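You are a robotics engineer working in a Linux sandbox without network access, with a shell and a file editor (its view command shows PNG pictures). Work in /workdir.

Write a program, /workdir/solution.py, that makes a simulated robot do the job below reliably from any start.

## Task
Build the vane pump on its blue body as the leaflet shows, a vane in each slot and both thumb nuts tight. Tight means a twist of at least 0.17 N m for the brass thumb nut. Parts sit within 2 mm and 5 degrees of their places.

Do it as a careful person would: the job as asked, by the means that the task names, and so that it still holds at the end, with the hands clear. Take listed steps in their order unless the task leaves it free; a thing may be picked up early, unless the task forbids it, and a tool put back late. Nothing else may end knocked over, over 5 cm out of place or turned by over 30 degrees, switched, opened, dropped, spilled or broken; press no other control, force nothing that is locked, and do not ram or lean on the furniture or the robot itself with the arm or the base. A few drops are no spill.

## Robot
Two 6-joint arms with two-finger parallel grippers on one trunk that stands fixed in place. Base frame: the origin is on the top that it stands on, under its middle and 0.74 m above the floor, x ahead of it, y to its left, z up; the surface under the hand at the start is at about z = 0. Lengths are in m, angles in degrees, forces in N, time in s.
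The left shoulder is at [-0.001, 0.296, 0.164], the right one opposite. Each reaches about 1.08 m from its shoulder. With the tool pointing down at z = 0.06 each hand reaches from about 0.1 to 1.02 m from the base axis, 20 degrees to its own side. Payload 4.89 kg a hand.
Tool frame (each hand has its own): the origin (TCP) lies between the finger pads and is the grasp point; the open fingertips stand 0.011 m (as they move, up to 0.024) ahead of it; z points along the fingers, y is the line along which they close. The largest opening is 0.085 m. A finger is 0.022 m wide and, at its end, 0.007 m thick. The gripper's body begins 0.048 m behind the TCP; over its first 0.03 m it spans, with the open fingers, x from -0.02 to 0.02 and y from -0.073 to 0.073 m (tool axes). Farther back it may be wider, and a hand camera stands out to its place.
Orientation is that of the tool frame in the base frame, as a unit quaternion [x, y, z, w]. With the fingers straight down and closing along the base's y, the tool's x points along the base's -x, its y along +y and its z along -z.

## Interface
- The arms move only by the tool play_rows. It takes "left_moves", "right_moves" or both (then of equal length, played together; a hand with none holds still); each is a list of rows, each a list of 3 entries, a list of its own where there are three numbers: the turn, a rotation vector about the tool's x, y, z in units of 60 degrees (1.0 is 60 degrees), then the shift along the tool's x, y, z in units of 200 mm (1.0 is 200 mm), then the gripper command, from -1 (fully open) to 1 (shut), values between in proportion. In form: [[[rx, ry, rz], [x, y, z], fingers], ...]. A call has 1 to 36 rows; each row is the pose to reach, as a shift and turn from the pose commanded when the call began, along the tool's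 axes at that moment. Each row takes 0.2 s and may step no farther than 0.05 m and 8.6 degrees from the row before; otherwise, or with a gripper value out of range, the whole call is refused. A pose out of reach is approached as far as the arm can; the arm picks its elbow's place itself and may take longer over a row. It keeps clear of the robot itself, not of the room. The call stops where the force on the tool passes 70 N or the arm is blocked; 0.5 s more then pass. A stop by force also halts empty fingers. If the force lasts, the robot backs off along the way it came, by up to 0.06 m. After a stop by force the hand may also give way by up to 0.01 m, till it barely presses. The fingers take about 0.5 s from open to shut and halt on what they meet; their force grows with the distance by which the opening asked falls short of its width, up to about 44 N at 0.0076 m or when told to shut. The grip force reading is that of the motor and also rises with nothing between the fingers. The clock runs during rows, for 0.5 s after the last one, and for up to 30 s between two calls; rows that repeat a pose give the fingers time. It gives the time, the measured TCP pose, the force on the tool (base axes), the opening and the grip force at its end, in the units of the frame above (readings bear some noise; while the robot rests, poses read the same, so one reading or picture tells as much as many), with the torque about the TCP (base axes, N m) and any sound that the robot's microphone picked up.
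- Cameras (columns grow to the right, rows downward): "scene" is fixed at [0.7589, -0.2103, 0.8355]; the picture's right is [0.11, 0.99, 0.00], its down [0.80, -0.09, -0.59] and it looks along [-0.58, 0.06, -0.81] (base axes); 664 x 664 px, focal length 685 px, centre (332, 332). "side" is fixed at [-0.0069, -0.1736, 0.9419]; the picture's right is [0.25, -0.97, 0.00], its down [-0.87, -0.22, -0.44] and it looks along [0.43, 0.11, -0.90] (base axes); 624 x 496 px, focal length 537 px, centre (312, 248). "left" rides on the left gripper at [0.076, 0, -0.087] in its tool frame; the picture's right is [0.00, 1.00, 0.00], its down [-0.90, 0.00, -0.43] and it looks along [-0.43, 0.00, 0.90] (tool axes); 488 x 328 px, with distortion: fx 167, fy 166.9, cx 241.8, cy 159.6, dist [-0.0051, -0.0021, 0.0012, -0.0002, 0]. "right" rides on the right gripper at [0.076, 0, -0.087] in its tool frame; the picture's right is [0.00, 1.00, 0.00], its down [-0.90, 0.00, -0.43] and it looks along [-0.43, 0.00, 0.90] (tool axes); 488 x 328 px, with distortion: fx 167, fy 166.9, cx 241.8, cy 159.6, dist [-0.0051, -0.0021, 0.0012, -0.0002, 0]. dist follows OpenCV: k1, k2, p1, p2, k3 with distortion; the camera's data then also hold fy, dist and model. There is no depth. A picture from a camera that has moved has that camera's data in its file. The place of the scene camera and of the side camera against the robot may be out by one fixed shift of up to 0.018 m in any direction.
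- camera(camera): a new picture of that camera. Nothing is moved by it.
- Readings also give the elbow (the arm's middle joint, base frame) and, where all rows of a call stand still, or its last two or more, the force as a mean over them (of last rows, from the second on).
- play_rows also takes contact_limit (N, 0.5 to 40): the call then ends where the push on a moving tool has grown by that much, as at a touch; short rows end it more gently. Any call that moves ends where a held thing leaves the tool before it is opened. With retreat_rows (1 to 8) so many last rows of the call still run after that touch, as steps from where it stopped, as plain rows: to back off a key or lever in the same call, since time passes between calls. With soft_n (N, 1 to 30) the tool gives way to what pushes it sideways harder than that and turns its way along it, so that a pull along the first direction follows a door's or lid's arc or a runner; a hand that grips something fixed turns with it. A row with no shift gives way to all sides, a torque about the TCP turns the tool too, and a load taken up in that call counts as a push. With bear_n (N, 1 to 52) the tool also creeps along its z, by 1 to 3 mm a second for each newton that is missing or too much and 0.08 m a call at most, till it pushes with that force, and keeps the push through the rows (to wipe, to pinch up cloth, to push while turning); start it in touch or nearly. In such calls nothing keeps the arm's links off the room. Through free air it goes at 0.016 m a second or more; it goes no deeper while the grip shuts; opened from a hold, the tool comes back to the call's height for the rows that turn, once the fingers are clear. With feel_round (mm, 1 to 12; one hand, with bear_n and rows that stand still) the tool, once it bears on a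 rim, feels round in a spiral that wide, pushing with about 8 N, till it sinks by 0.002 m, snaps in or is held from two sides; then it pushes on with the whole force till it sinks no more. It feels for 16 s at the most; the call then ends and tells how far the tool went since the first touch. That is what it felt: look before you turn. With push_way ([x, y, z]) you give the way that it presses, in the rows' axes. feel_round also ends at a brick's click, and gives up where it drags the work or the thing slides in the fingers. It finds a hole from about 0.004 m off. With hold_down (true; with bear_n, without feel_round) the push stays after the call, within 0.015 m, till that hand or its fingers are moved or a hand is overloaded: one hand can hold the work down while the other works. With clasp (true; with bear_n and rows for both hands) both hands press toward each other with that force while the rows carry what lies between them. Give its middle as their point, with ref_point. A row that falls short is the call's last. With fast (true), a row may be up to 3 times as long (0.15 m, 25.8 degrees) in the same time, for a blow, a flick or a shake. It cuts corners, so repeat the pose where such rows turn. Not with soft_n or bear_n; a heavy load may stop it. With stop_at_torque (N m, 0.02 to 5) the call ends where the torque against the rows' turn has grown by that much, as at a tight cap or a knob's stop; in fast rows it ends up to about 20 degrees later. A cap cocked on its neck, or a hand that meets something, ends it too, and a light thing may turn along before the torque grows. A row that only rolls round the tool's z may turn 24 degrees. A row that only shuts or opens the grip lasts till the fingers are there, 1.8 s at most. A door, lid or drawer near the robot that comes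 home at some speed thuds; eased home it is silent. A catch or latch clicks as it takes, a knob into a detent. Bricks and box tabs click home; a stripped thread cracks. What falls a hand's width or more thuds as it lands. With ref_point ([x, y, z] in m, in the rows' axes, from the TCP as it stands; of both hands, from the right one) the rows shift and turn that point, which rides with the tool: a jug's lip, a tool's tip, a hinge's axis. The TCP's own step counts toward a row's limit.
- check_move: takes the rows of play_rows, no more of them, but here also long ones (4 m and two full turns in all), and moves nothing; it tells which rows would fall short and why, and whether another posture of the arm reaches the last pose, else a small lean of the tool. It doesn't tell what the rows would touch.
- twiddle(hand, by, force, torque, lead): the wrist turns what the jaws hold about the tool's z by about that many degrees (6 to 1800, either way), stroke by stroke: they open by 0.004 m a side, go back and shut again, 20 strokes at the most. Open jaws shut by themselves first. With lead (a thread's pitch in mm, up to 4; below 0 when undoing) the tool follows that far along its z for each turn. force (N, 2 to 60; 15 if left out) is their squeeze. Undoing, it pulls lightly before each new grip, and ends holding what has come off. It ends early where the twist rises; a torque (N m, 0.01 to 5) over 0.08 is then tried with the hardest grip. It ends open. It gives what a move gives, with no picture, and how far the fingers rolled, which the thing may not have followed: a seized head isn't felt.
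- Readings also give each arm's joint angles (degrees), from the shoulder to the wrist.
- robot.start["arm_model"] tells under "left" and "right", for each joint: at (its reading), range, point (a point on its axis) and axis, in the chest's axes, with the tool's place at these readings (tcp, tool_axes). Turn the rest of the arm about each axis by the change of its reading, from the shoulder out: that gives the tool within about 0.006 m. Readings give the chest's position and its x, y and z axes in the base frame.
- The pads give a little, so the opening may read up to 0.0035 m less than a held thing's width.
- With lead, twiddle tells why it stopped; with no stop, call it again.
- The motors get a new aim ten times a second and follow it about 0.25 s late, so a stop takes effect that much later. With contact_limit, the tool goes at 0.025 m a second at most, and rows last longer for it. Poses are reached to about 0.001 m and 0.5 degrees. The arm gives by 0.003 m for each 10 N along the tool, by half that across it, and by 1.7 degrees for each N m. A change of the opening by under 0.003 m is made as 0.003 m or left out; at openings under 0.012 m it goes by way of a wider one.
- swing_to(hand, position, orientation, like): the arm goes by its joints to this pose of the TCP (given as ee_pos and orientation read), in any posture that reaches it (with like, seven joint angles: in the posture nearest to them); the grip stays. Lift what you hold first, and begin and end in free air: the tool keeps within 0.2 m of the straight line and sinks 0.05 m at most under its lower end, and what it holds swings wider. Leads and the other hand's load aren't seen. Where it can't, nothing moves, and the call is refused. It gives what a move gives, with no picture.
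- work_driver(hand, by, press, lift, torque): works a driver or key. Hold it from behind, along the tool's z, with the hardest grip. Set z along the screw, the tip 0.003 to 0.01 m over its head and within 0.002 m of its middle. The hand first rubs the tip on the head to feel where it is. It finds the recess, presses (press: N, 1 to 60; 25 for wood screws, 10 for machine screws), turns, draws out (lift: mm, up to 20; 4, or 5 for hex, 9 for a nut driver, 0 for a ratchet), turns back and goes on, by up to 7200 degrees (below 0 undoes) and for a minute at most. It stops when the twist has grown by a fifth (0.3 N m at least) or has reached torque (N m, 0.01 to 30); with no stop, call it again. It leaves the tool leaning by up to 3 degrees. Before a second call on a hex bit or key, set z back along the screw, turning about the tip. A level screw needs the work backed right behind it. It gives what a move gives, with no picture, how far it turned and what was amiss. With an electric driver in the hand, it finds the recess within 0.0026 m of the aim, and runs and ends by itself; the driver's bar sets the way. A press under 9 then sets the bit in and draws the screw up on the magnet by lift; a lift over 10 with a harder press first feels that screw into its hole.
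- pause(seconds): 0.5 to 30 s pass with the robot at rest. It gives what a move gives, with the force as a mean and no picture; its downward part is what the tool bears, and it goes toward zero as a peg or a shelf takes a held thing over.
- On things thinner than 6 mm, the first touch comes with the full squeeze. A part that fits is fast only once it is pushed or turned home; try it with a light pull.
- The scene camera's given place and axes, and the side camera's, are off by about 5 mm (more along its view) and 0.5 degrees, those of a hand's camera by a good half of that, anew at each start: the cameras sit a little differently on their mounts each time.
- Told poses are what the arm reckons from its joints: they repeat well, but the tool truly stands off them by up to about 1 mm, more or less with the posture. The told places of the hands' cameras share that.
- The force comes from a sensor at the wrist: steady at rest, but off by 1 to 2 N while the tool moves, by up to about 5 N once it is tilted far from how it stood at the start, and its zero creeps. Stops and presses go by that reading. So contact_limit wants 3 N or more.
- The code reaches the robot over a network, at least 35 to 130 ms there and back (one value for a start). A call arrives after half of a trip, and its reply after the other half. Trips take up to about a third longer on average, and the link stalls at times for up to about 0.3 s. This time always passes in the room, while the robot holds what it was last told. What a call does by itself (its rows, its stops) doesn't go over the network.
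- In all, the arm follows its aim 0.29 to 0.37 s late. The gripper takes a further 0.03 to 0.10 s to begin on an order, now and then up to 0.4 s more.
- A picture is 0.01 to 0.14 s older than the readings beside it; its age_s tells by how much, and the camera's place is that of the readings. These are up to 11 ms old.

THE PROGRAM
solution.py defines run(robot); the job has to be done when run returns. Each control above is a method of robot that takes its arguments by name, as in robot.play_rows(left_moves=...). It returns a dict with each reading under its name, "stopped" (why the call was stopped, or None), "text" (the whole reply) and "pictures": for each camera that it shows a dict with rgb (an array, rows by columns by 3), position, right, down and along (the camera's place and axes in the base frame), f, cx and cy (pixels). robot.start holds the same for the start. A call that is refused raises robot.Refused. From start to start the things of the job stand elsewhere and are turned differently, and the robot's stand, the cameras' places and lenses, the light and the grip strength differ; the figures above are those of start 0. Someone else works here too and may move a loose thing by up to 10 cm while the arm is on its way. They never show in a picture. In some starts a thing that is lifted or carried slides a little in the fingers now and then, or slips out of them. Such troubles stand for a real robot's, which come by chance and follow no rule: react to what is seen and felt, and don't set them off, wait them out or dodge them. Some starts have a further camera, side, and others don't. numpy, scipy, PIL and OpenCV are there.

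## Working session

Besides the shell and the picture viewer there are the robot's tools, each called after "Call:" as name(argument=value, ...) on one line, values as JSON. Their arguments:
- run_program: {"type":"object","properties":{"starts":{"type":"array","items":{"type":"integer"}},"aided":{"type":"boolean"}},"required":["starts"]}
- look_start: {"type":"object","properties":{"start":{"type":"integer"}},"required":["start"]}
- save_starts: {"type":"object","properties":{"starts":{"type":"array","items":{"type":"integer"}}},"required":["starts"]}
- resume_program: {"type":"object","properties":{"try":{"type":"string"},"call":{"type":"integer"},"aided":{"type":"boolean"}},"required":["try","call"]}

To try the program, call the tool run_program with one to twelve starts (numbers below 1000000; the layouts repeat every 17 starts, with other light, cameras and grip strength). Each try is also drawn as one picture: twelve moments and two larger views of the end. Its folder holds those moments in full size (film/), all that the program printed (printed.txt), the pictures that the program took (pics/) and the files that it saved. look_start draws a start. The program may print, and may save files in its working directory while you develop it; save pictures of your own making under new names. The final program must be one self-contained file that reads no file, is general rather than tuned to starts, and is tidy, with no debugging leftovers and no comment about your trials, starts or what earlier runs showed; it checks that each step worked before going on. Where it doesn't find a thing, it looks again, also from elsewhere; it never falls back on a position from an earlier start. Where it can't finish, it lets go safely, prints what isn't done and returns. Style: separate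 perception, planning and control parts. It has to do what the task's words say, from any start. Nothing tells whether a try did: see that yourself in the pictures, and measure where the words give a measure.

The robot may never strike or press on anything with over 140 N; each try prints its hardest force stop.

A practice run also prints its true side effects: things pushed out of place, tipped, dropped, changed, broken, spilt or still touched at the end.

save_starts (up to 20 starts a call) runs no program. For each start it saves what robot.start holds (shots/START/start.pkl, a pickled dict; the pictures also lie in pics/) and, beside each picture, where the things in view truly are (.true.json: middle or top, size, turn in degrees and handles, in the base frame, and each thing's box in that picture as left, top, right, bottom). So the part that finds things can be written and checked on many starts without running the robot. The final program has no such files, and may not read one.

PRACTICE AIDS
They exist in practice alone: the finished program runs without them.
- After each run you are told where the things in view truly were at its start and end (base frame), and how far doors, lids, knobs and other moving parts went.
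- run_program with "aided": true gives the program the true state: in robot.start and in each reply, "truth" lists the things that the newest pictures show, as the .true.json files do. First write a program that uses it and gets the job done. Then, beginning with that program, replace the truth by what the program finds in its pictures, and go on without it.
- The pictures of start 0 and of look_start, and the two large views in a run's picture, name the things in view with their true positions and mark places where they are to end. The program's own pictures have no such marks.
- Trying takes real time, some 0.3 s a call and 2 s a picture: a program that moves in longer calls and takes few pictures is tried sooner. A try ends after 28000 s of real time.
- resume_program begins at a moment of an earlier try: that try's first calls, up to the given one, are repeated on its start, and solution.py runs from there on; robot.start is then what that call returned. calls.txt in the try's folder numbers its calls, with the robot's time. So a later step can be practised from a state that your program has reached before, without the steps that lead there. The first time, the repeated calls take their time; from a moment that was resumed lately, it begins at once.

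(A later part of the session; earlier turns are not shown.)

```bash
cd /workdir/dev && cat p3_control.py p4_planning.py
```

```text
# ====================================================================================== CONTROL

DOWN = pose(pitch=180)
FULL_OPENING = 85.0
WRIST_OFFSET, WRIST_LENGTH, WRIST_LINK, WRIST_RADIUS, LOWEST_WRIST = 133.3, 242.0, 99.7, 55.0, 156.0
LEAFLET_FOOT, LEAFLET_SLOPE, MAST_RADIUS = 445.0, 0.5, 65.0
PARKED_HEADING, SWING_RADIUS, SWING_HEIGHT = 160.0, 470.0, 420.0
ROWS_PER_MOVE = 21
PUSH_STEP, SAG_PER_NEWTON, GIVE_PER_NEWTON = 1.5, 0.06, 0.15


class Trouble(Exception):
    """A move didn't go as planned."""


class OutOfReach(Trouble):
    """The arm didn't get to where it was sent."""


def tool_pose(x, y, z, yaw):
    """The fingers straight down, with the camera looking along yaw."""
    return pose(x, y, z, yaw) @ DOWN


def tool_yaw(tool):
    return float(np.degrees(np.arctan2(-tool[0, 1], tool[1, 1])))


def lean_of(tool):
    return 180 - tilt_of(tool)


def keeps_off_leaflet(points):
    """Whether these points stay before the nearest place that the leaflet's sloping stand may have."""
    return (points[:, 0] - LEAFLET_SLOPE * points[:, 2]).max() < LEAFLET_FOOT


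class Hand:
    """One arm with its gripper and camera. Its poses are in the frame in which its camera's places are told.

    tool is where the hand stands and aim is where it was sent; the two differ a little at every stop.
    """

    def __init__(self, robot, side):
        self.robot, self.side = robot, side
        self.base = np.array(robot.start["arm_model"][side]["point"][0][:2]) * 1000
        self.outward = 1 if side == "left" else -1
        self.mount = Mount()
        self.asked_opening = FULL_OPENING
        self.offsets = []
        self.parked = False
        self.note(robot.start)
        self.aim = self.look().tool

    def note(self, reply):
        self.reply, self.view = reply, None
        self.told = np.eye(4)
        self.told[:3, :3] = Rotation.from_quat(reply[self.side + "_orientation"]).as_matrix()
        self.told[:3, 3] = np.array(reply[self.side + "_ee_pos"]) * 1000
        self.opening = reply[self.side + "_opening"] * 1000
        self.force = np.array(reply[self.side + "_wrist_force"])
        self.moment = np.array(reply[self.side + "_moment"])
        return reply["stopped"] if "stopped" in reply else None

    @property
    def tool(self):
        return self.view.tool if self.view else shifted(self.told, *np.mean(self.offsets, 0))

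    def look(self):
        self.view = View(self.robot.camera(camera=self.side)["pictures"][self.side], self.mount, self.opening)
        self.offsets = self.offsets[-7:] + [place_of(self.view.tool) - place_of(self.told)]
        return self.view

    def follow(self, sent):
        """Keeps the aim where the hand was sent, unless the hand has ended somewhere else."""
        miss, turn = place_of(self.tool) - place_of(sent), turn_of(self.tool @ inverse(sent))
        across, down = (0.25 if length(part) < 1.3 else 1.0 for part in (miss[:2], miss[2]))
        self.aim = shifted(sent, *(miss * [across, across, down]))
        if length(turn) > 0.9:
            self.aim[:3, :3] = self.tool[:3, :3]

    def unturned(self, tool, point):
        """The pose that puts a point of the hand where tool would, sparing the wrist a turn that is too small to make."""
        if length(turn_of(tool @ inverse(self.tool))) > 1.0:
            return tool
        return shifted(self.aim, *(transform(tool, point) - self.tool[:3, :3] @ point - place_of(self.aim)))

    def wrist(self, tool):
        """Where the wrist is at this pose, seen from the arm's base."""
        return transform(tool, [0, 0, -WRIST_LENGTH])[:2] - self.base

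    def heading(self, tool):
        """Where the arm points at this pose."""
        away = self.wrist(tool)
        aside = np.arcsin(min(1.0, WRIST_OFFSET / max(length(away), 1.0)))
        return float(np.degrees(np.arctan2(away[1], away[0]) + self.outward * aside))

    def twist(self, tool):
        """About how far the last joint is from its middle at this pose."""
        return wrapped(tool_yaw(tool) - self.heading(tool))

    def upright(self, x, y, z):
        """The fingers straight down at this place, with the last joint in its middle."""
        return tool_pose(x, y, z, self.heading(tool_pose(x, y, z, 0)))

    def is_at_ease(self, spot):
        """Whether the hand has room to move all round this spot."""
        return 270 < length(spot - self.base) < 790 and self.heading(tool_pose(*spot, 0, 0)) * self.outward > -56

    def between(self, start, end, step, turn_step):
        """Poses from start to end: round the arm's base where it's in the way, turning as the last joint allows."""
        swing = self.twist(end) - self.twist(start) + self.heading(end) - self.heading(start)
        rest = turn_of(inverse(start) @ pose(yaw=-swing) @ end)
        first, last = (complex(*(frame[:2, 3] - self.base)) for frame in (start, end))
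        shares = np.linspace(0, 1, 41)
        track = first + shares * (last - first)
        if abs(track).min() < min(abs(first), abs(last), 320) - 5:
            track = (np.interp(shares, (0, 1), np.abs([first, last]))
                     * np.exp(1j * np.interp(shares, (0, 1), np.angle([first, last]))))
        rise = end[2, 3] - start[2, 3]
        span = np.hypot(abs(np.diff(track)).max() * 40, rise)
        count = int(max(1, np.ceil(span / step), np.ceil((abs(swing) + length(rest)) / turn_step)))
        poses = []
        for share in np.arange(1, count + 1) / count:
            frame = twisted(pose(yaw=share * swing) @ start, np.r_[0, 0, 0, np.radians(rest * share)])
            spot = np.interp(share, shares, track)
            frame[:3, 3] = self.base[0] + spot.real, self.base[1] + spot.imag, start[2, 3] + share * rise
            poses.append(frame)
        return poses

    def way(self, stations, step, turn_step):
        starts = [self.aim] + list(stations)
        return [frame for start, end in zip(starts, stations) for frame in self.between(start, end, step, turn_step)]

    def rows(self, poses):
        back, turn, rows = inverse(self.aim), np.zeros(3), []
        fingers = float(np.clip(1 - 2 * self.asked_opening / FULL_OPENING, -1, 1))
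        for frame in poses:
            short = turn_of(back @ frame)
            ways_round = [short + laps * 360 * short / max(length(short), 1e-9) for laps in (0, -1, 1)]
            turn = ways_round[int(np.argmin([length(other - turn) for other in ways_round]))]
            rows.append([(turn / 60).round(7).tolist(), (place_of(back @ frame) / 200).round(7).tolist(), fingers])
        return {self.side + "_moves": rows}

    def keeps_off_room(self, tool):
        """Whether a leaning hand and its wrist stay off the bench, the leaflet's stand and the mast on the trunk."""
        if lean_of(tool) < 18:
            return True
        wrist = transform(tool, [0, 0, -WRIST_LENGTH])
        outward = tool[:2, 2] @ polar(1.0, self.heading(tool))
        sinking = WRIST_LINK * max(outward, 0.0) / np.hypot(outward, tool[2, 2])
        points = np.vstack([transform(tool, gripper_shape(40)[0]), wrist + [WRIST_RADIUS, 0, 0]])
        return (wrist[2] - sinking > LOWEST_WRIST and transform(tool, CAMERA_HOUSING)[:, 2].min() > 15
                and length(wrist[:2]) > MAST_RADIUS + WRIST_RADIUS and keeps_off_leaflet(points)
                and np.linalg.norm(points[:, :2], axis=1).min() > MAST_RADIUS)

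    def may_reach(self, tool):
        """A quick look at whether a pose lies within the arm's ring and the last joint's range, and before the mast."""
        behind_mast = tool[0, 3] < MAST_RADIUS and abs(tool[1, 3]) < 220
        return (225 < length(self.wrist(tool)) < 915 and abs(self.twist(tool)) < 168
                and not behind_mast and self.keeps_off_room(tool))

    def reaches(self, *stations):
        """Whether the arm can go through these poses without meeting the robot or a joint's end."""
        if not (all(map(self.may_reach, stations)) and all(map(self.keeps_off_room, self.way(stations, 60, 20)))):
            return False
        try:
            reply = self.robot.check_move(**self.rows(self.way(stations, 150, 60)))
        except self.robot.Refused:
            return False
        return "fall short" not in reply["text"]

    def play(self, poses, **options):
        """Plays one call; returns why it stopped early, or None."""
        try:
            stopped = self.note(self.robot.play_rows(**self.rows(poses), **options))
        except self.robot.Refused as refusal:
            raise Trouble(f"a move of the {self.side} arm was refused: {refusal}") from refusal
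        self.follow(poses[-1])
        if stopped and "left the tool" in stopped:
            raise Trouble("the part slipped from the fingers")
        return stopped

    def settle(self):
        self.play([self.aim] * 5)

    def move(self, *stations, step=40.0):
        """Goes through free air by way of these poses."""
        poses = self.way(stations, step, 7.5)
        poses.append(poses[-1])
        for first in range(0, len(poses), ROWS_PER_MOVE):
            if first and length(place_of(self.aim) - place_of(poses[first])) > 48:
                raise OutOfReach(f"the {self.side} arm fell behind on its way")
            stopped = self.play(poses[first:first + ROWS_PER_MOVE])
            if stopped:
                raise Trouble(f"the {self.side} arm was {stopped}")
        if length(place_of(self.tool) - place_of(stations[-1])) > 15:
            raise OutOfReach(f"the {self.side} arm fell short of its aim")

    def travel(self, target, height):
        """Goes up to the height, across, and down to the target."""
        self.move(at_height(self.aim, max(height, self.aim[2, 3])), at_height(target, max(height, target[2, 3])), target)

    def rise(self, by, step=15.0):
        if by > 0.5:
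            self.move(shifted(self.aim, z=by), step=step)

    def rise_to(self, height, step=30.0):
        self.rise(height - self.aim[2, 3], step)

    def feel(self, *stations, limit=5.0, step=4.0):
        """Goes slowly by way of these poses; returns whether a touch ended the way."""
        poses = self.way(stations, step, 4.0)
        poses.append(poses[-1])
        return any(self.play(poses[first:first + 36], contact_limit=limit) for first in range(0, len(poses), 36))

    def push(self, target, force):
        """Goes straight down to the target, or till the push reaches this force, and then eases off.

        A loaded arm creeps outward, so each step steers against that. Returns how far the hand stayed above the target.
        """
        origin, rest, trim = self.aim, self.force, np.zeros(2)
        outward = polar(SAG_PER_NEWTON, self.heading(origin))
        for count in range(1, 40):
            load, miss = self.force - rest, place_of(self.tool) - place_of(target)
            if miss[2] < PUSH_STEP / 3 or load[2] >= force:
                break
            trim -= 0.5 * (miss[:2] - GIVE_PER_NEWTON * load[:2])
            sent = shifted(origin, *(trim - outward * max(load[2], 0)), -PUSH_STEP * count)
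            if self.play([sent] * 2):
                break
            self.aim = sent
            say(self, f"      push {count} miss {(place_of(self.tool) - place_of(target)).round(2)}")  # DEV
        left = self.tool[2, 3] - target[2, 3]
        self.play([shifted(origin, *(trim / 2), self.tool[2, 3] - origin[2, 3])] * 3)
        return left

    def bear(self, force, seconds=2.0, **options):
        """Lets the arm push down by itself with this force, then eases off without lifting."""
        downward = (-self.aim[2, :3]).round(5).tolist()
        self.play([self.aim] * round(seconds / 0.2), bear_n=force, push_way=downward, **options)
        say(self, f"    bearing {force}")  # DEV
        self.play([self.aim] * 6, bear_n=1, push_way=downward)

    def set_opening(self, width):
        if min(width, FULL_OPENING) != self.asked_opening:
            self.asked_opening = min(width, FULL_OPENING)
            self.play([self.aim])

    def screw(self, angle, pitch, torque):
        """Turns what stands between the fingers clockwise; returns why that ended early, or None."""
        stopped = self.note(self.robot.twiddle(hand=self.side, by=angle, lead=pitch, torque=torque))
        self.asked_opening = self.opening
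        self.follow(self.aim)
        return stopped

    def swung(self, heading):
        """The pose high up with the arm pointing this far to its own side."""
        yaw = heading * self.outward
        spot = self.base + polar(SWING_RADIUS, yaw) + polar(WRIST_OFFSET, yaw - 90 * self.outward)
        return tool_pose(*spot, SWING_HEIGHT, yaw)

    def park(self):
        """Swings the arm back, so that its shoulder leaves room for the other hand."""
        if not self.parked:
            heading = max(0.0, self.heading(self.aim) * self.outward)
            self.move(at_height(self.aim, max(self.aim[2, 3], 190)), self.swung(heading), self.swung(PARKED_HEADING))
            self.parked = True

    def unpark(self):
        if self.parked:
            self.parked = False
            self.move(self.swung(0))


# ====================================================================================== PLANNING

CLEAR_HEIGHT = 116.0
LOOK_HEIGHT, TRAVEL_HEIGHT, SURVEY_HEIGHT = 140.0, 150.0, 200.0
FRONT_LIMIT = 400.0
ALL_ROUND = tuple(range(0, 360, 30))
UPRIGHT, ON_SIDE, ON_FACE, UPSIDE_DOWN = ORIGIN, pose(pitch=90), pose(roll=90), pose(pitch=180)


@dataclass(frozen=True, eq=False)
class Kind:
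    """How a sort of part is gripped and seated.

    The fingertips come down to grip_height, at one of the grip_yaws; room is what the open fingers add to the width,
    and drop how far above its seat it may be let go. It looks the same after a turn by symmetry (0 if round).
    For a part that has fallen: the attitudes in which it comes to rest, each with such a turn, and the holds
    (heights, width and yaws, none if round) at which the pads can meet it.
    """
    name: str
    solid: Solid
    width: float
    grip_height: float
    symmetry: int
    spread: tuple
    attitudes: tuple
    holds: tuple
    grip_yaws: tuple = ALL_ROUND
    two_ended: bool = False
    room: float = 16.0
    drop: int = 0

    @property
    def thin(self):
        return self.width < 15

    def grasp(self, yaw, lean):
        """The tool's pose in the part's frame."""
        return pose(z=self.grip_height, yaw=yaw, pitch=lean) @ pose(z=fingertips(self.width)) @ DOWN

    def opening(self, width):
        return min(width + self.room, FULL_OPENING)

    def righted(self, place):
        """The same pose, told with the upper end up where the ends are alike."""
        return self.solid.flipped(place) if self.two_ended and tilt_of(place) > 90 else place


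RING_YAWS = (155, 335, 72.5, 252.5, 145, 325, 165, 345)
DOWELS = Kind("dowel", DOWEL, 7.8, 34.0, 0, ROUND, ((UPRIGHT, 0), (ON_SIDE, 180)),
              (((24, 32, 16, 40, 8), 7.8, ()),), two_ended=True)
SHAFTS = Kind("shaft", SHAFT, 12.0, 76.0, 60, GUIDED, ((UPRIGHT, 60), (UPSIDE_DOWN, 60), (ON_SIDE, 360)),
< truncated lines 329-331 >
...tor", ROTOR, 53.4, 18.0, 60, FLAT, ((UPRIGHT, 60), (ON_SIDE, 180)),
              (((20, 6), 53.4, ()),), ALL_ROUND[1::2], two_ended=True, drop=16)
VANES = Kind("vane", VANE, 4.9, 16.0, 180, GUIDED, ((UPRIGHT, 180), (ON_FACE, 180), (ON_SIDE, 180)),
             (((19, 7, 22, 4, 13), 4.9, (0, 180)), ((19, 7, 22, 4, 13), 14.8, (90, 270))), (0, 180),
             two_ended=True, room=12.0, drop=19)
COVERS = Kind("cover", COVER, 27.5, 13.0, 360, FLAT, ((UPRIGHT, 360),), (((21,), 27.5, ()),), room=20.0)
NUTS = Kind("thumb nut", NUT, 21.4, 9.0, 0, ROUND, ((UPRIGHT, 0), (UPSIDE_DOWN, 0), (ON_SIDE, 360)),
            (((17, 12), 21.4, ()),))
HOLDER_SLOTS = {DOWELS: HOLDER_DOWELS, SHAFTS: [HOLDER_SHAFT], VANES: HOLDER_VANES}


@dataclass(frozen=True, eq=False)
class Step:
    """One part to fit, in the body's frame: its seat, the height at which its foot first meets the pump,
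    the height from which on it is guided, and the spot on its top that tells whether it is home."""
    name: str
    kind: Kind
    seat: np.ndarray
    entry: float
    guided: float
    spot: tuple


def askew_in(kind, slot, depth):
    """The poses in which a part may stay askew in a slot this deep: a rod leans, and a vane hangs by a corner."""
    if kind is not VANES:
        return [slot @ pose(z=5, yaw=bearing, pitch=11) @ pose(z=-4, yaw=-bearing) for bearing in range(0, 360, 15)]
    corners = {angle: polar(8.2, -2 * angle) for angle in range(14, 83, 6)}
    return [slot @ pose(yaw=side) @ pose(x, 0, depth + z, pitch=angle) @ pose(x=-7.4)
            for side in (0, 180) for angle, (x, z) in corners.items()]


def is_alike(kind, place, other):
    """Whether a part lies about the same way at two poses."""
    miss = transform(place, kind.solid.middle) - transform(other, kind.solid.middle)
    alignment = place[:3, 2] @ other[:3, 2]
    return length(miss) < 4 and (abs(alignment) if kind.two_ended else alignment) > 0.98


def leaflet_steps():
    steps = [Step(f"dowel {n + 1}", DOWELS, pose(*hole, DOWEL_FOOT), BODY_TOP, BODY_TOP - 1.4, (0, 0, 48))
             for n, hole in enumerate(DOWEL_HOLES)]
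    steps += [Step("shaft", SHAFTS, pose(z=SHAFT_FOOT), BODY_TOP, BODY_TOP - 15, (0, 0, 96)),
              Step("cam ring", RINGS, pose(z=BODY_TOP), STUD_TOP, BODY_TOP + 4, (*polar(35, 252), 26)),
              Step("rotor", ROTORS, pose(z=BODY_TOP), SHAFT_FOOT + 96, RING_TOP - 6, (*polar(28, 90), 26))]
    steps += [Step(f"vane {n + 1}", VANES, pose(*polar(VANE_CIRCLE, 60 * n), BODY_TOP, 60 * n), RING_TOP, RING_TOP - 5,
                   (7, 0, 26)) for n in range(6)]
    steps += [Step("cover", COVERS, pose(z=RING_TOP), SHAFT_FOOT + 96, RING_TOP + 3, (*polar(30, 252), 9))]
    steps += [Step(f"thumb nut {n + 1}", NUTS, pose(*stud, COVER_TOP), STUD_TOP, STUD_TOP - 1.5, (0, 0, 21))
              for n, stud in enumerate(STUDS)]
    return steps


STEPS = leaflet_steps()


@dataclass
class Plan:
    """How a hand moves a part: the tool's pose in the part's frame, the width between the pads,
    the part's pose at the end, and the height above that at which the hand lets go."""
    hand: Hand
    kind: Kind
    grasp: np.ndarray
    width: float
    goal: np.ndarray
    drop: float = 0.0

    @property
    def opening(self):
        return self.kind.opening(self.width)

    @property
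    def held(self):
        """The part's pose while the hand holds it."""
        return self.hand.tool @ inverse(self.grasp)

    @property
    def carrying_height(self):
        """The tool's height at which the part passes over everything, however the hand is turned on the way."""
        points = transform(inverse(self.grasp), self.kind.solid.points)
        below = np.linalg.norm(points, axis=1).max() if lean_of(self.grasp) > 18 else points[:, 2].max()
        return max(TRAVEL_HEIGHT, CLEAR_HEIGHT + below)


def clearance(tool, opening, obstacles):
    """About how far the gripper stays from the bench and from these (solid, pose) pairs."""
    corners, hulls = gripper_shape(round(opening))
    corners = transform(tool, corners)
    gap = corners[:, 2].min()
    for solid, place in obstacles:
        if gap > 0 and apart(place, tool) < solid.radius + 200:
            points = transform(inverse(tool) @ place, solid.points)
            gap = min(gap, solid.distance(transform(inverse(place), corners)).min(),
                      *((points @ planes[:, :3].T + planes[:, 3]).max(1).min() for planes in hulls))
    return float(gap)


def awkwardness(hand, tool):
    """Lower for an easy wrist, and for a hand that keeps back from what stands at the bench's far side."""
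    front = transform(tool, gripper_shape(40)[0])[:, 0].max()
    return abs(hand.twist(tool)) / 60 + max(0.0, front - FRONT_LIMIT) / 15


def cheapest_first(options):
    return [option for _, option in sorted(options, key=lambda pair: pair[0])]


# ---- from the bench to the seat

def grasps(hand, kind, place, obstacles, leans):
    """The grasps of a standing part that touch nothing known, the easiest first."""
    options, opening = [], kind.opening(kind.width)
    for yaw, lean in itertools.product(kind.grip_yaws, leans):
        grasp = kind.grasp(yaw, lean)
        if hand.may_reach(place @ grasp) and clearance(place @ grasp, opening, [(kind.solid, place)]) > 1.5:
            gap = clearance(place @ grasp, opening, obstacles)
            if gap > 1.5:
                options.append((awkwardness(hand, place @ grasp) + max(0.0, 7 - gap) + abs(lean), grasp))
    return cheapest_first(options)


def seatings(hand, kind, seat, grasp, obstacles):
    """A plan for each turn of the seat at which the hand has room to let go."""
    goals = [seat @ pose(yaw=yaw) for yaw in range(0, 360, kind.symmetry or 30)]
    for goal in sorted(goals, key=lambda goal: awkwardness(hand, goal @ grasp)):
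        for drop in range((kind.drop + 1) * hand.may_reach(goal @ grasp)):
            tool = shifted(goal, z=drop) @ grasp
            if min(clearance(tool, opening, obstacles) for opening in (kind.width, kind.opening(kind.width))) > 1.5:
                yield Plan(hand, kind, grasp, kind.width, goal, drop)
                break


def fittings(hand, kind, place, seat, obstacles, leans):
    for grasp in grasps(hand, kind, place, obstacles, leans)[:16]:
        yield from itertools.islice(seatings(hand, kind, seat, grasp, obstacles), 3)


def within_reach(plan, place):
    """Whether the arm can take the part at this pose and bring it to the plan's goal."""
    first, last = shifted(place, z=-2) @ plan.grasp, shifted(plan.goal, z=plan.drop) @ plan.grasp
    over_first, over_last = (at_height(tool, plan.carrying_height) for tool in (first, last))
    return plan.hand.reaches(over_first, first, over_first, over_last, last)


def centred(kind, grasp):
    """The grasp once the shut fingers have brought a standing part to their middle and in line with their pads."""
    grip = pose(z=kind.grip_height, yaw=180 * round(tool_yaw(grasp) / 180) if kind is VANES else tool_yaw(grasp))
    tool = inverse(grip) @ grasp
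    return grip @ pose(tool[0, 3], 0, tool[2, 3], pitch=np.degrees(np.arctan2(-tool[0, 2], -tool[2, 2]))) @ DOWN


def plan_touch(hand, spot, obstacles):
    """The tool's pose with the shut fingertips on this spot, or None."""
    options = []
    for yaw, lean in itertools.product(range(0, 360, 15), (0, 8, 16)):
        tool = pose(*spot, yaw, lean) @ pose(z=fingertips(0)) @ DOWN
        if hand.may_reach(tool):
            gap = clearance(shifted(tool, z=5 + lean / 4), 0, obstacles)
            if gap > 1.5:
                options.append((awkwardness(hand, tool) + max(0.0, 4 - gap) + lean, tool))
    return next((tool for tool in cheapest_first(options)[:40] if hand.reaches(at_height(tool, TRAVEL_HEIGHT), tool)), None)


# ---- from wherever a part lies to a free spot

PAD_POSTURES = ((0, 0), (0, 8), (0, -8), (20, 11), (-20, -11), (-35, -11), (35, 11), (55, 11), (35, -11), (-35, 11))
PAD_DEPTHS = (8.0, 5.0, 3.3, 1.7)


def holds_at(kind, place):
    """Where the pads can meet a part in this attitude: frames in the part's own with y from pad to pad, and widths."""
    up = place[2, :3]
    level = np.degrees(np.arctan2(up[1], up[0]))
    round_yaws = ALL_ROUND if abs(up[2]) > 0.94 else (level, level + 180)
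    holds = [(pose(z=z, yaw=yaw), width) for heights, width, yaws in kind.holds for z in heights
             for yaw in yaws or round_yaws]
    if kind.solid.height < 50:
        yaw = 90 * round(level / 90) if kind is VANES else level
        holds += [(pose(*kind.solid.middle, yaw, roll=roll), kind.solid.height) for roll in (90, -90)]
    return [(hold, width) for hold, width in holds if abs(up @ hold[:3, 1]) < 0.45]


def pinches(hand, kind, place, obstacles):
    """The grasps of a part in any attitude that touch nothing known, as hold, width and grasp, the surest first.

    A leaning hand takes the part with the lowest corner of its pads, so that it can turn it on the way.
    """
    options = []
    for (hold, width), (lean, across) in itertools.product(holds_at(kind, place), PAD_POSTURES):
        down = -(place @ hold)[2, :3]
        upright = hold @ pose(pitch=np.degrees(np.arctan2(down[0], down[2])))
        for depth in PAD_DEPTHS:
            grasp = upright @ pose(z=depth, pitch=lean) @ pose(across, 0, -fingertips(width))
            tool, opening = place @ grasp, kind.opening(width)
            if not hand.may_reach(tool):
                break
            if clearance(tool, opening, [(kind.solid, place)] + obstacles) > 0.4:
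                cramped = max(0.0, 3.4 - clearance(shifted(tool, z=3), opening, obstacles))
                off_middle = length(place_of(hold) - kind.solid.middle)
                cost = awkwardness(hand, tool) / 2 + 2 * cramped + off_middle / 10 + 8 / depth + abs(across) / 10
                options.append((cost, (hold, width, grasp)))
                break
    return cheapest_first(options)


def free_spots(hands, body, solid, near, obstacles):
    """Spots on the bench round the pump with room for a part, the roomiest and nearest to a place first."""
    options = []
    for x, y in itertools.product(range(160, 401, 40), range(-280, 281, 40)):
        spot = np.array([x, body[1, 3] + y])
        room = min(other.distance(transform(inverse(at), [[*spot, 3]]))[0] for other, at in obstacles)
        reaching = sum(290 < length(spot - hand.base) < 860 for hand in hands)
        if reaching and room > solid.radius + 22 and x + max(solid.radius, solid.height / 2) < LEAFLET_FOOT - 25:
            options.append((apart(spot, near) - 3 * min(room, 90) - 150 * reaching, spot))
    return cheapest_first(options)


def can_be_stood_up(hand, kind, place, obstacles):
    """Whether the hand has room to lean toward the upper end of a part that lies at this pose."""
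    bearing = np.degrees(np.arctan2(place[1, 2], place[0, 2]))
    tools = (pose(*transform(place, kind.solid.middle)[:2], 10, bearing + 180 * end, 55) @ pose(z=24) @ DOWN
             for end in range(1 + kind.two_ended))
    return any(hand.may_reach(tool) and clearance(shifted(tool, z=10), 35, obstacles) > 6 for tool in tools)


def settings_down(hand, kind, hold, width, grasp, tilt, spots, obstacles):
    """Plans that set a held part on one of the spots, with its axis this far from upright."""
    turns = [pose(pitch=pitch) @ inverse(at_height(hold, 0)) for pitch in (0, 90, 180, 270)]
    spare = 3.0 if tilt == 0 else -3.0
    for turn in turns:
        rest = kind.solid.resting(turn)
        if (abs(tilt_of(kind.righted(rest)) - tilt) < 1 and lean_of(rest @ grasp) < 58
                and clearance(shifted(rest, z=-spare) @ grasp, width, []) > 0):
            for spot in spots:
                goals = [pose(*spot, 0, yaw) @ rest for yaw in ALL_ROUND]
                goals = cheapest_first((awkwardness(hand, goal @ grasp), goal) for goal in goals
                                       if hand.may_reach(goal @ grasp))
                clear = (goal for goal in goals if (tilt != 90 or can_be_stood_up(hand, kind, goal, obstacles))
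                         and clearance(shifted(goal, z=10) @ grasp, kind.opening(width), obstacles) > 6
                         and gap_to(kind.solid, goal, obstacles) > 15)
                yield from (Plan(hand, kind, grasp, width, goal) for goal in itertools.islice(clear, 2))


def straightenings(hand, kind, leaning, upright, obstacles):
    """Plans for the fingers to stand on both sides of a leaning rod's top, and to shut the way it has to go."""
    top = transform(inverse(upright) @ leaning, [0, 0, kind.solid.height])
    width = kind.width + 2 * length(top[:2]) - 6
    for off, side, rise in itertools.product((0, 15, -15, 30, -30), (90, -90), (0, 6)):
        grasp = pose(z=rise) @ kind.grasp(np.degrees(np.arctan2(top[1], top[0])) + side + off, 0)
        if hand.may_reach(upright @ grasp) and clearance(upright @ grasp, kind.opening(width), obstacles) > 2:
            yield Plan(hand, kind, grasp, width, upright)


def relocations(hand, kind, grips, tilt, spots, obstacles):
    for hold, width, grasp in grips:
        yield from itertools.islice(settings_down(hand, kind, hold, width, grasp, tilt, spots, obstacles), 4)


# ---- where to look from

def viewpoints(hand, spot, height, yaws, obstacles):
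    """The poses within reach from which the hand's camera sees this spot on the bench, the easiest first."""
    options, leeway = [], min(60.0, 12 + height / 3)
    for yaw, off in itertools.product(yaws, (0, -leeway, leeway)):
        tool = tool_pose(*(spot + polar(50 + off, yaw)), height, yaw)
        if hand.may_reach(tool) and keeps_off_leaflet(transform(tool, gripper_shape(FULL_OPENING)[0])):
            options.append((awkwardness(hand, tool) + abs(off) / 20, tool))
    return (tool for tool in cheapest_first(options)[:8]
            if (height >= LOOK_HEIGHT or clearance(tool, FULL_OPENING, obstacles) > 12)
            and hand.reaches(at_height(tool, max(height, TRAVEL_HEIGHT + 30)), tool))


def calibration_poses(hand, spot):
    """Poses round a spot with the wrist turned three ways, which show where the camera sits on the tool."""
    for twist, ahead in ((-110, 0), (-110, 60), (0, 60), (0, 0), (110, 0), (110, 60)):
        yaw = hand.heading(tool_pose(*spot, 0, 0)) + twist
        away = spot + polar(ahead, yaw) - hand.base
        tool = tool_pose(*(hand.base + away * max(1.0, 260 / length(away))), LOOK_HEIGHT, yaw)
        if hand.reaches(tool):
            yield tool


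def search_spots(trail, body):
    """Spots to look at for a lost part: along its trail, then all over the work area from there outward."""
    grid = [np.array([x, body[1, 3] + y]) for x in (150, 290, 430) for y in range(-450, 451, 150)]
    spots = []
    for spot in trail + sorted(grid, key=lambda spot: min(apart(spot, near) for near in trail)):
        if all(apart(spot, earlier) > 85 for earlier in spots):
            spots.append(spot)
    return spots
```

```bash
cd /workdir/dev && sed -n 1,350p p5_job.py
```

```text
# ====================================================================================== THE JOB

THREAD_PITCH, NUT_TORQUE, NUT_TRIED, NUT_TIGHT = 1.25, 0.25, 0.215, 0.19
ATTEMPTS, HOME_WITHIN, THICK_END = 24, 1.6, 12.9
SURE, UNSURE = 0.55, 0.28


class Hopeless(Exception):
    """The job can't be carried on."""


@dataclass(eq=False)
class Part:
    """A loose part. place is None while it is lost or carried, and slot is its pose in the holder while it stands there.

    For the search: the spots where it has lately been, the best of the unsure sightings, and where tries have failed.
    """
    kind: Kind
    slot: np.ndarray = None
    place: np.ndarray = None
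    last_place: np.ndarray = None
    trail: list = field(default_factory=list)
    hunch: Fit = None
    failed_at: list = field(default_factory=list)
    mishaps: int = 0

    @property
    def standing(self):
        return self.place is not None and tilt_of(self.place) < 3

    def lose(self):
        if self.place is not None:
            self.trail.insert(0, transform(self.place, self.kind.solid.middle)[:2])
            self.last_place, self.place, self.slot, self.hunch = self.place, None, None, None

    def trust_hunch(self, bar):
        if self.place is None and self.hunch and self.hunch.score > bar:
            self.place = self.kind.righted(self.hunch.pose)
            dev("   => ", show(self.place), round(self.hunch.score, 2), true_note(self.kind, self.place))  # DEV

    def doubt(self, place):
        """What speaks against a pose: the tries that have already failed there."""
        middle = transform(place, self.kind.solid.middle)
        return 0.08 * sum(apart(middle, spot) < 15 for spot in self.failed_at)


class Bench:
    """The hands, and what is known of where things are. Each hand has its own pose of the body."""

    def __init__(self, robot):
        self.hands = [Hand(robot, "left"), Hand(robot, "right")]
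        self.hand = self.hands[0]
        self.bodies = {}
        self.holder = None
        self.parts = [Part(kind, slot) for kind, slots in HOLDER_SLOTS.items() for slot in slots]
        self.parts += [Part(kind) for kind in (ROTORS, COVERS, RINGS, NUTS, NUTS)]
        self.fitted = {}

    @property
    def body(self):
        return self.bodies[self.hand]

    def use(self, hand):
        for other in self.hands:
            if other is not hand:
                other.park()
        hand.unpark()
        self.hand = hand

    def ready_hands(self):
        """The calibrated hands, the one at work first."""
        return sorted(self.bodies, key=lambda hand: hand is not self.hand)

    def pump(self):
        return [(BODY, ORIGIN)] + [(step.kind.solid, place) for step, place in self.fitted.items()]

    def kit(self):
        return [(HOLDER, ORIGIN)] + [(part.kind.solid, part.slot) for part in self.parts if part.slot is not None]

    def things(self, *but):
        """All that is known to be on the bench, as (solid, pose) pairs."""
        things = [(solid, self.body @ place) for solid, place in self.pump()]
        things += [(part.kind.solid, part.place) for part in self.parts if part not in but and part.place is not None]
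        return things + ([] if self.holder is None or HOLDER in but else [(HOLDER, self.holder)])

    def beside_kit(self):
        return self.things(HOLDER, *(part for part in self.parts if part.slot is not None))

    def set_holder(self, place):
        self.holder = place
        for part in self.parts:
            if part.slot is not None:
                part.place = None if place is None else place @ part.slot

    def empty_slots(self, kind):
        return [slot for slot in HOLDER_SLOTS.get(kind, [])
                if self.holder is not None and not any(part.slot is slot for part in self.parts)]

    def askew_poses(self, kind, spot, half):
        """The poses near a spot in which a part may be caught in a slot of the holder or of the rotor."""
        slots = [(self.holder @ slot, HOLDER_TOP - HOLDER_FLOOR) for slot in self.empty_slots(kind)]
        step = STEPS[len(self.fitted)]
        if kind is VANES and step.kind is VANES:
            slots += [(self.body @ step.seat @ pose(x=outward), RING_TOP - BODY_TOP) for outward in (0, 3)]
        return [place for slot, depth in slots if apart(slot, spot) < half for place in askew_in(kind, slot, depth)]

    def hole_of(self, part):
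        """The hole in the holder in which a rod leans, or None."""
        return next((slot for slot in self.empty_slots(part.kind) if part.kind is not VANES and tilt_of(part.place) < 20
                     and length(place_of(self.holder @ slot) - place_of(part.place)) < 5), None)

    def surfaces(self, spot, half):
        """The level surfaces within a square on which a part may come to rest, as centre, half width and height."""
        tops = [PLATE_TOP, BODY_TOP] + [{RINGS: RING_TOP, COVERS: COVER_TOP}[step.kind] for step in self.fitted
                                        if step.kind in (RINGS, COVERS)]
        raised = [(self.body, 70, top) for top in tops] + [(self.holder, 85, HOLDER_TOP)] * (self.holder is not None)
        return [(spot, half, 0.0)] + [(spot, half, top) if half < size else (spot_of(frame), size, top)
                                      for frame, size, top in raised if apart(frame, spot) < half + size]

    def in_work_area(self, place):
        return (place[0, 3] > 0 and apart(place, self.body) < 600
                and all(apart(place, base) > 100 for base in [ORIGIN] + [hand.base for hand in self.hands]))

    def oddity(self, kind, place):
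        """What speaks against a small part out here, where the leaflet's stand and other jobs' things look like one."""
        middle = transform(place, kind.solid.middle)
        front = max([LEAFLET_FOOT - 10] + [transform(at, solid.points)[:, 0].max() + 10 for solid, at in self.things()
                                           if solid is HOLDER])
        return 0.3 * (kind.thin and middle[0] > front or kind.width < 25 and apart(middle, self.body) > 470)

    def next_part(self, kind):
        """The part of this kind to go on with: one on the pump, else the easiest to take."""
        def order(part):
            on_pump = any(apart(near, self.body) < 60 for near in (part.trail[:1] if part.place is None else [part.place]))
            return part.mishaps // 4, not on_pump, part.place is None, not part.standing, part.slot is not None

        return min((part for part in self.parts if part.kind is kind), key=order)


class Scout:
    """Finds things with the hands' cameras and keeps the bench up to date."""

    def __init__(self, bench):
        self.bench = bench

    def look_over(self, spot, heights, yaws, obstacles=()):
        """A picture of a spot, in a list, from the first of these heights at which the hand has room; else none."""
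        hand = self.bench.hand
        tool = next((tool for height in heights for tool in viewpoints(hand, spot, height, yaws, obstacles)), None)
        if tool is None:
            return []
        hand.set_opening(FULL_OPENING)
        try:
            hand.travel(at_height(tool, max(tool[2, 3], LOOK_HEIGHT)), TRAVEL_HEIGHT)
        except OutOfReach:
            return []
        if tool[2, 3] < LOOK_HEIGHT and hand.feel(tool, limit=6):
            hand.rise(15)
        return [hand.look()]

    def look_round(self, spot, heights=(LOOK_HEIGHT, SURVEY_HEIGHT), obstacles=()):
        """Pictures of a spot from three sides."""
        hand = self.bench.hand
        yaws = hand.heading(tool_pose(*spot, 0, 0)) + np.array([0, -25, 25])
        twists = (110, 0, -110) if hand.twist(hand.aim) > 0 else (-110, 0, 110)
        views = [view for twist in twists for view in self.look_over(spot, heights, yaws + twist, obstacles)]
        hand.rise_to(LOOK_HEIGHT)
        return views

    def calibrate(self, guess):
        """Fits the body and the camera's mount together; returns whether the pictures bear them out."""
        hand, views = self.bench.hand, []
        for tool in calibration_poses(hand, spot_of(guess)):
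            hand.move(tool) if views else hand.travel(tool, TRAVEL_HEIGHT)
            views.append(hand.look())
        if len(views) < 4:
            return False
        pieces = [(BODY, ORIGIN)]
        [[(_, guess)]] = search_poses(pieces, views[2:3], place_of(guess), 30, yaw_of(guess) + np.arange(-4, 5, 2), 1)
        fit = fit_pose(pieces, guess, views, reaches=(5, 4, 3) + WIDE, calibrate=True)
        hand.mount.calibrated = True
        fit = fit_pose(pieces, fit.pose, views, reaches=NARROW, calibrate=True)
        dev("calibrated", hand.side, len(views), show(fit.pose), round(fit.score, 2), hand.mount.error.round(4))  # DEV
        if fit.score < 0.45:
            hand.mount.reset()
            return False
        self.bench.bodies[hand] = fit.pose
        return True

    def find_body(self):
        """Sweeps the bench till the body is found; returns the pictures round it."""
        bench = self.bench
        for x, hand in itertools.product((290, 220), bench.hands):
            bench.use(hand)
            views = [view for y in range(850, -451, -130)
                     for view in self.look_over(np.array([x, y * hand.outward]), (SURVEY_HEIGHT,), (-90, 90))]
            if any(self.calibrate(fit.pose) for fit in find_poses([(BODY, ORIGIN)], views, 360)[:2] if fit.score > 0.25):
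                return [view for view in views if abs(view.middle[1] - bench.body[1, 3]) < 500]
        raise Hopeless("the pump's body wasn't found")

    def survey(self):
        bench = self.bench
        for hand in sorted(bench.hands, key=lambda hand: -hand.tool[1, 3] * hand.outward):
            hand.park()
        views = self.find_body()
        self.find_holder(views)
        for part in bench.parts:
            if part.slot is None:
                self.pick_out(part, views)
        first, guess = bench.hand, bench.body
        for hand in bench.hands:
            if hand is not first and hand.may_reach(hand.upright(*place_of(guess))):
                bench.use(hand)
                if not self.calibrate(guess):
                    bench.use(first)

    def find_holder(self, views):
        bench = self.bench
        bench.set_holder(None)
        fits = find_poses(bench.kit(), views, 360, FLAT, bench.things())
        dev("kit", [(show(fit.pose), round(fit.score, 2)) for fit in fits[:2]])  # DEV
        if fits and fits[0].score > 0.33:
            bench.set_holder(fits[0].pose)

    def pick_out(self, part, views):
        kind, bench = part.kind, self.bench
        fits = find_poses([(kind.solid, ORIGIN)], views, kind.symmetry, kind.spread, bench.things(), 8)
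        fits = [fit for fit in fits if apart(fit.pose, bench.body) < 520]
        dev("found", kind.name, [(place_of(f.pose)[:2].round(), round(f.score, 2)) for f in fits[:3]])  # DEV
        if fits and fits[0].score > (0.6 if kind is NUTS else 0.42):
            part.place = fits[0].pose

    def locate(self, part, views):
        """Corrects the pose of a standing part from pictures taken on the way down to it."""
        bench, kind = self.bench, part.kind
        if part.slot is not None:
            fit = fit_pose(bench.kit(), bench.holder, views[-1:], FLAT, bench.beside_kit())
        else:
            fit = fit_pose([(kind.solid, ORIGIN)], part.place, views, kind.spread, bench.things(part))
        dev("  located", views[-1].index, show(fit.pose), round(fit.score, 2), round(fit.seen), true_note(kind, fit.pose @ (ORIGIN if part.slot is None else part.slot)))  # DEV
        if fit.score < (0.25 if kind.thin and part.slot is None else 0.35):
            raise Trouble(f"the {kind.name} isn't at its place")
        if part.slot is not None:
            bench.set_holder(fit.pose)
        else:
            part.place = fit.pose

    def confirm(self, part, place, views):
        """How well the pictures bear out a part about at this pose."""
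        solid, others = part.kind.solid, self.bench.things(part)
        spread = part.kind.spread if tilt_of(place) < 3 else FLAT
        return evidence(solid, fit_part(solid, place, views, spread, others, NARROW).pose, views, others)

    def take_stock(self, spot):
        """Looks round a spot, gives up the poses that no longer hold and finds the lost parts there."""
        bench, views = self.bench, []
        for hand in sorted(bench.ready_hands(), key=lambda hand: not hand.is_at_ease(spot)):
            if len(views) < 2 and 140 < length(spot - hand.base) < 930:
                bench.use(hand)
                views = self.look_round(spot)
        dev("  stock", spot.round(), [view.index for view in views])  # DEV
        if len(views) < 2:
            return
        if bench.holder is None:
            self.find_holder(views)
        elif apart(bench.holder, spot) < 170:
            fit = fit_pose(bench.kit(), bench.holder, views, FLAT, bench.beside_kit())
            dev("  holder", show(fit.pose), round(fit.score, 2))  # DEV
            bench.set_holder(fit.pose) if fit.score > 0.35 else self.find_holder(views)
        for part in bench.parts:
            if part.place is not None and apart(part.place, spot) < 110:
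                fit = self.confirm(part, part.place, views)
                dev("   check", part.kind.name, spot_of(part.place).round(), round(fit.score, 2), round(fit.seen))  # DEV
                if fit.score < 0.14 and fit.seen > 30:
                    part.lose()
        for part in bench.parts:
            if part.place is None and part.slot is None:
                self.find_in_place(part, views) or self.find_fallen(part, views, spot)

    def find_in_place(self, part, views):
        """Whether a lost part stands in the holder or where it last stood."""
        bench = self.bench
        for slot in bench.empty_slots(part.kind):
            fit = self.confirm(part, bench.holder @ slot, views)
            dev("   slot", part.kind.name, spot_of(fit.pose).round(), round(fit.score, 2), round(fit.seen))  # DEV
            rivals = (evidence(part.kind.solid, place, views, bench.things()).score
                      for place in bench.askew_poses(part.kind, fit.pose, 10))
            if (fit.score - part.doubt(fit.pose) / 2 > 0.4 and apart(fit.pose, bench.holder @ slot) < 2
                    and all(fit.score > rival for rival in rivals)):
                part.place, part.slot = bench.holder @ slot, slot
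                return True
        if part.last_place is not None and tilt_of(part.last_place) < 3:
            fit = self.confirm(part, part.last_place, views)
            dev("   last", part.kind.name, spot_of(fit.pose).round(), round(fit.score, 2), round(fit.seen))  # DEV
            if fit.score - part.doubt(fit.pose) > 0.6:
                part.place = fit.pose
        return part.place is not None

    def find_fallen(self, part, views, spot):
        """Picks out the likeliest poses of a part that may lie anyhow, and makes sure from close by."""
        bench, kind = self.bench, part.kind
        others, tried = bench.things(), []

        def candidates(pictures, centre, half, *guesses):
            fits = resting_fits(kind.solid, kind.attitudes, pictures, bench.surfaces(centre, half), others,
                                bench.in_work_area, [*guesses, *bench.askew_poses(kind, centre, half)])
            fits = [Fit(f.pose, f.score - part.doubt(f.pose) - bench.oddity(kind, f.pose), f.seen) for f in fits]
            dev("   fits", kind.name, [v.index for v in pictures], [(transform(f.pose, kind.solid.middle).round().astype(int).tolist(), round(tilt_of(f.pose)), round(f.score, 2), round(f.seen)) for f in fits[:4]], true_all(kind))  # DEV
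            return best_first(fits)

        best = part.hunch or Fit(None, UNSURE, 0.0)
        for fit in candidates(views, spot, 160):
            middle = transform(fit.pose, kind.solid.middle)[:2]
            if fit.score > max(UNSURE, best.score - 0.1) and len(tried) < 3 and all(apart(middle, t) > 30 for t in tried):
                tried.append(middle)
                close = self.look_round(middle, (45, 70, 100, LOOK_HEIGHT), others + [(kind.solid, fit.pose)])
                closer = candidates(close, middle, 35, fit.pose) if len(close) > 1 else [fit]
                if closer and closer[0].score > UNSURE and is_alike(kind, closer[0].pose, fit.pose):
                    closer[0].score = max(closer[0].score, fit.score)
                best = best_first([best] + closer)[0]
        if best.pose is not None:
            part.hunch = best
            part.trust_hunch(SURE)

    def search(self, part):
        """Looks from spot to spot for a lost part, and makes do with a less sure sighting the longer that takes."""
        bench = self.bench
        for _ in range(2):
            for count, spot in enumerate(search_spots(part.trail or [spot_of(bench.body)], bench.body), 1):
                self.take_stock(spot)
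                part.trust_hunch(SURE - 0.03 * count)
                if part.place is not None:
                    return
            part.failed_at.clear()
        raise Hopeless(f"a {part.kind.name} wasn't found")


class Fitter:
    """Moves the parts: takes them, seats them, stands up what has fallen and checks each step."""

    def __init__(self, bench, scout):
        self.bench, self.scout = bench, scout
        self.part = self.plan = None

    @property
    def hand(self):
        return self.bench.hand
```

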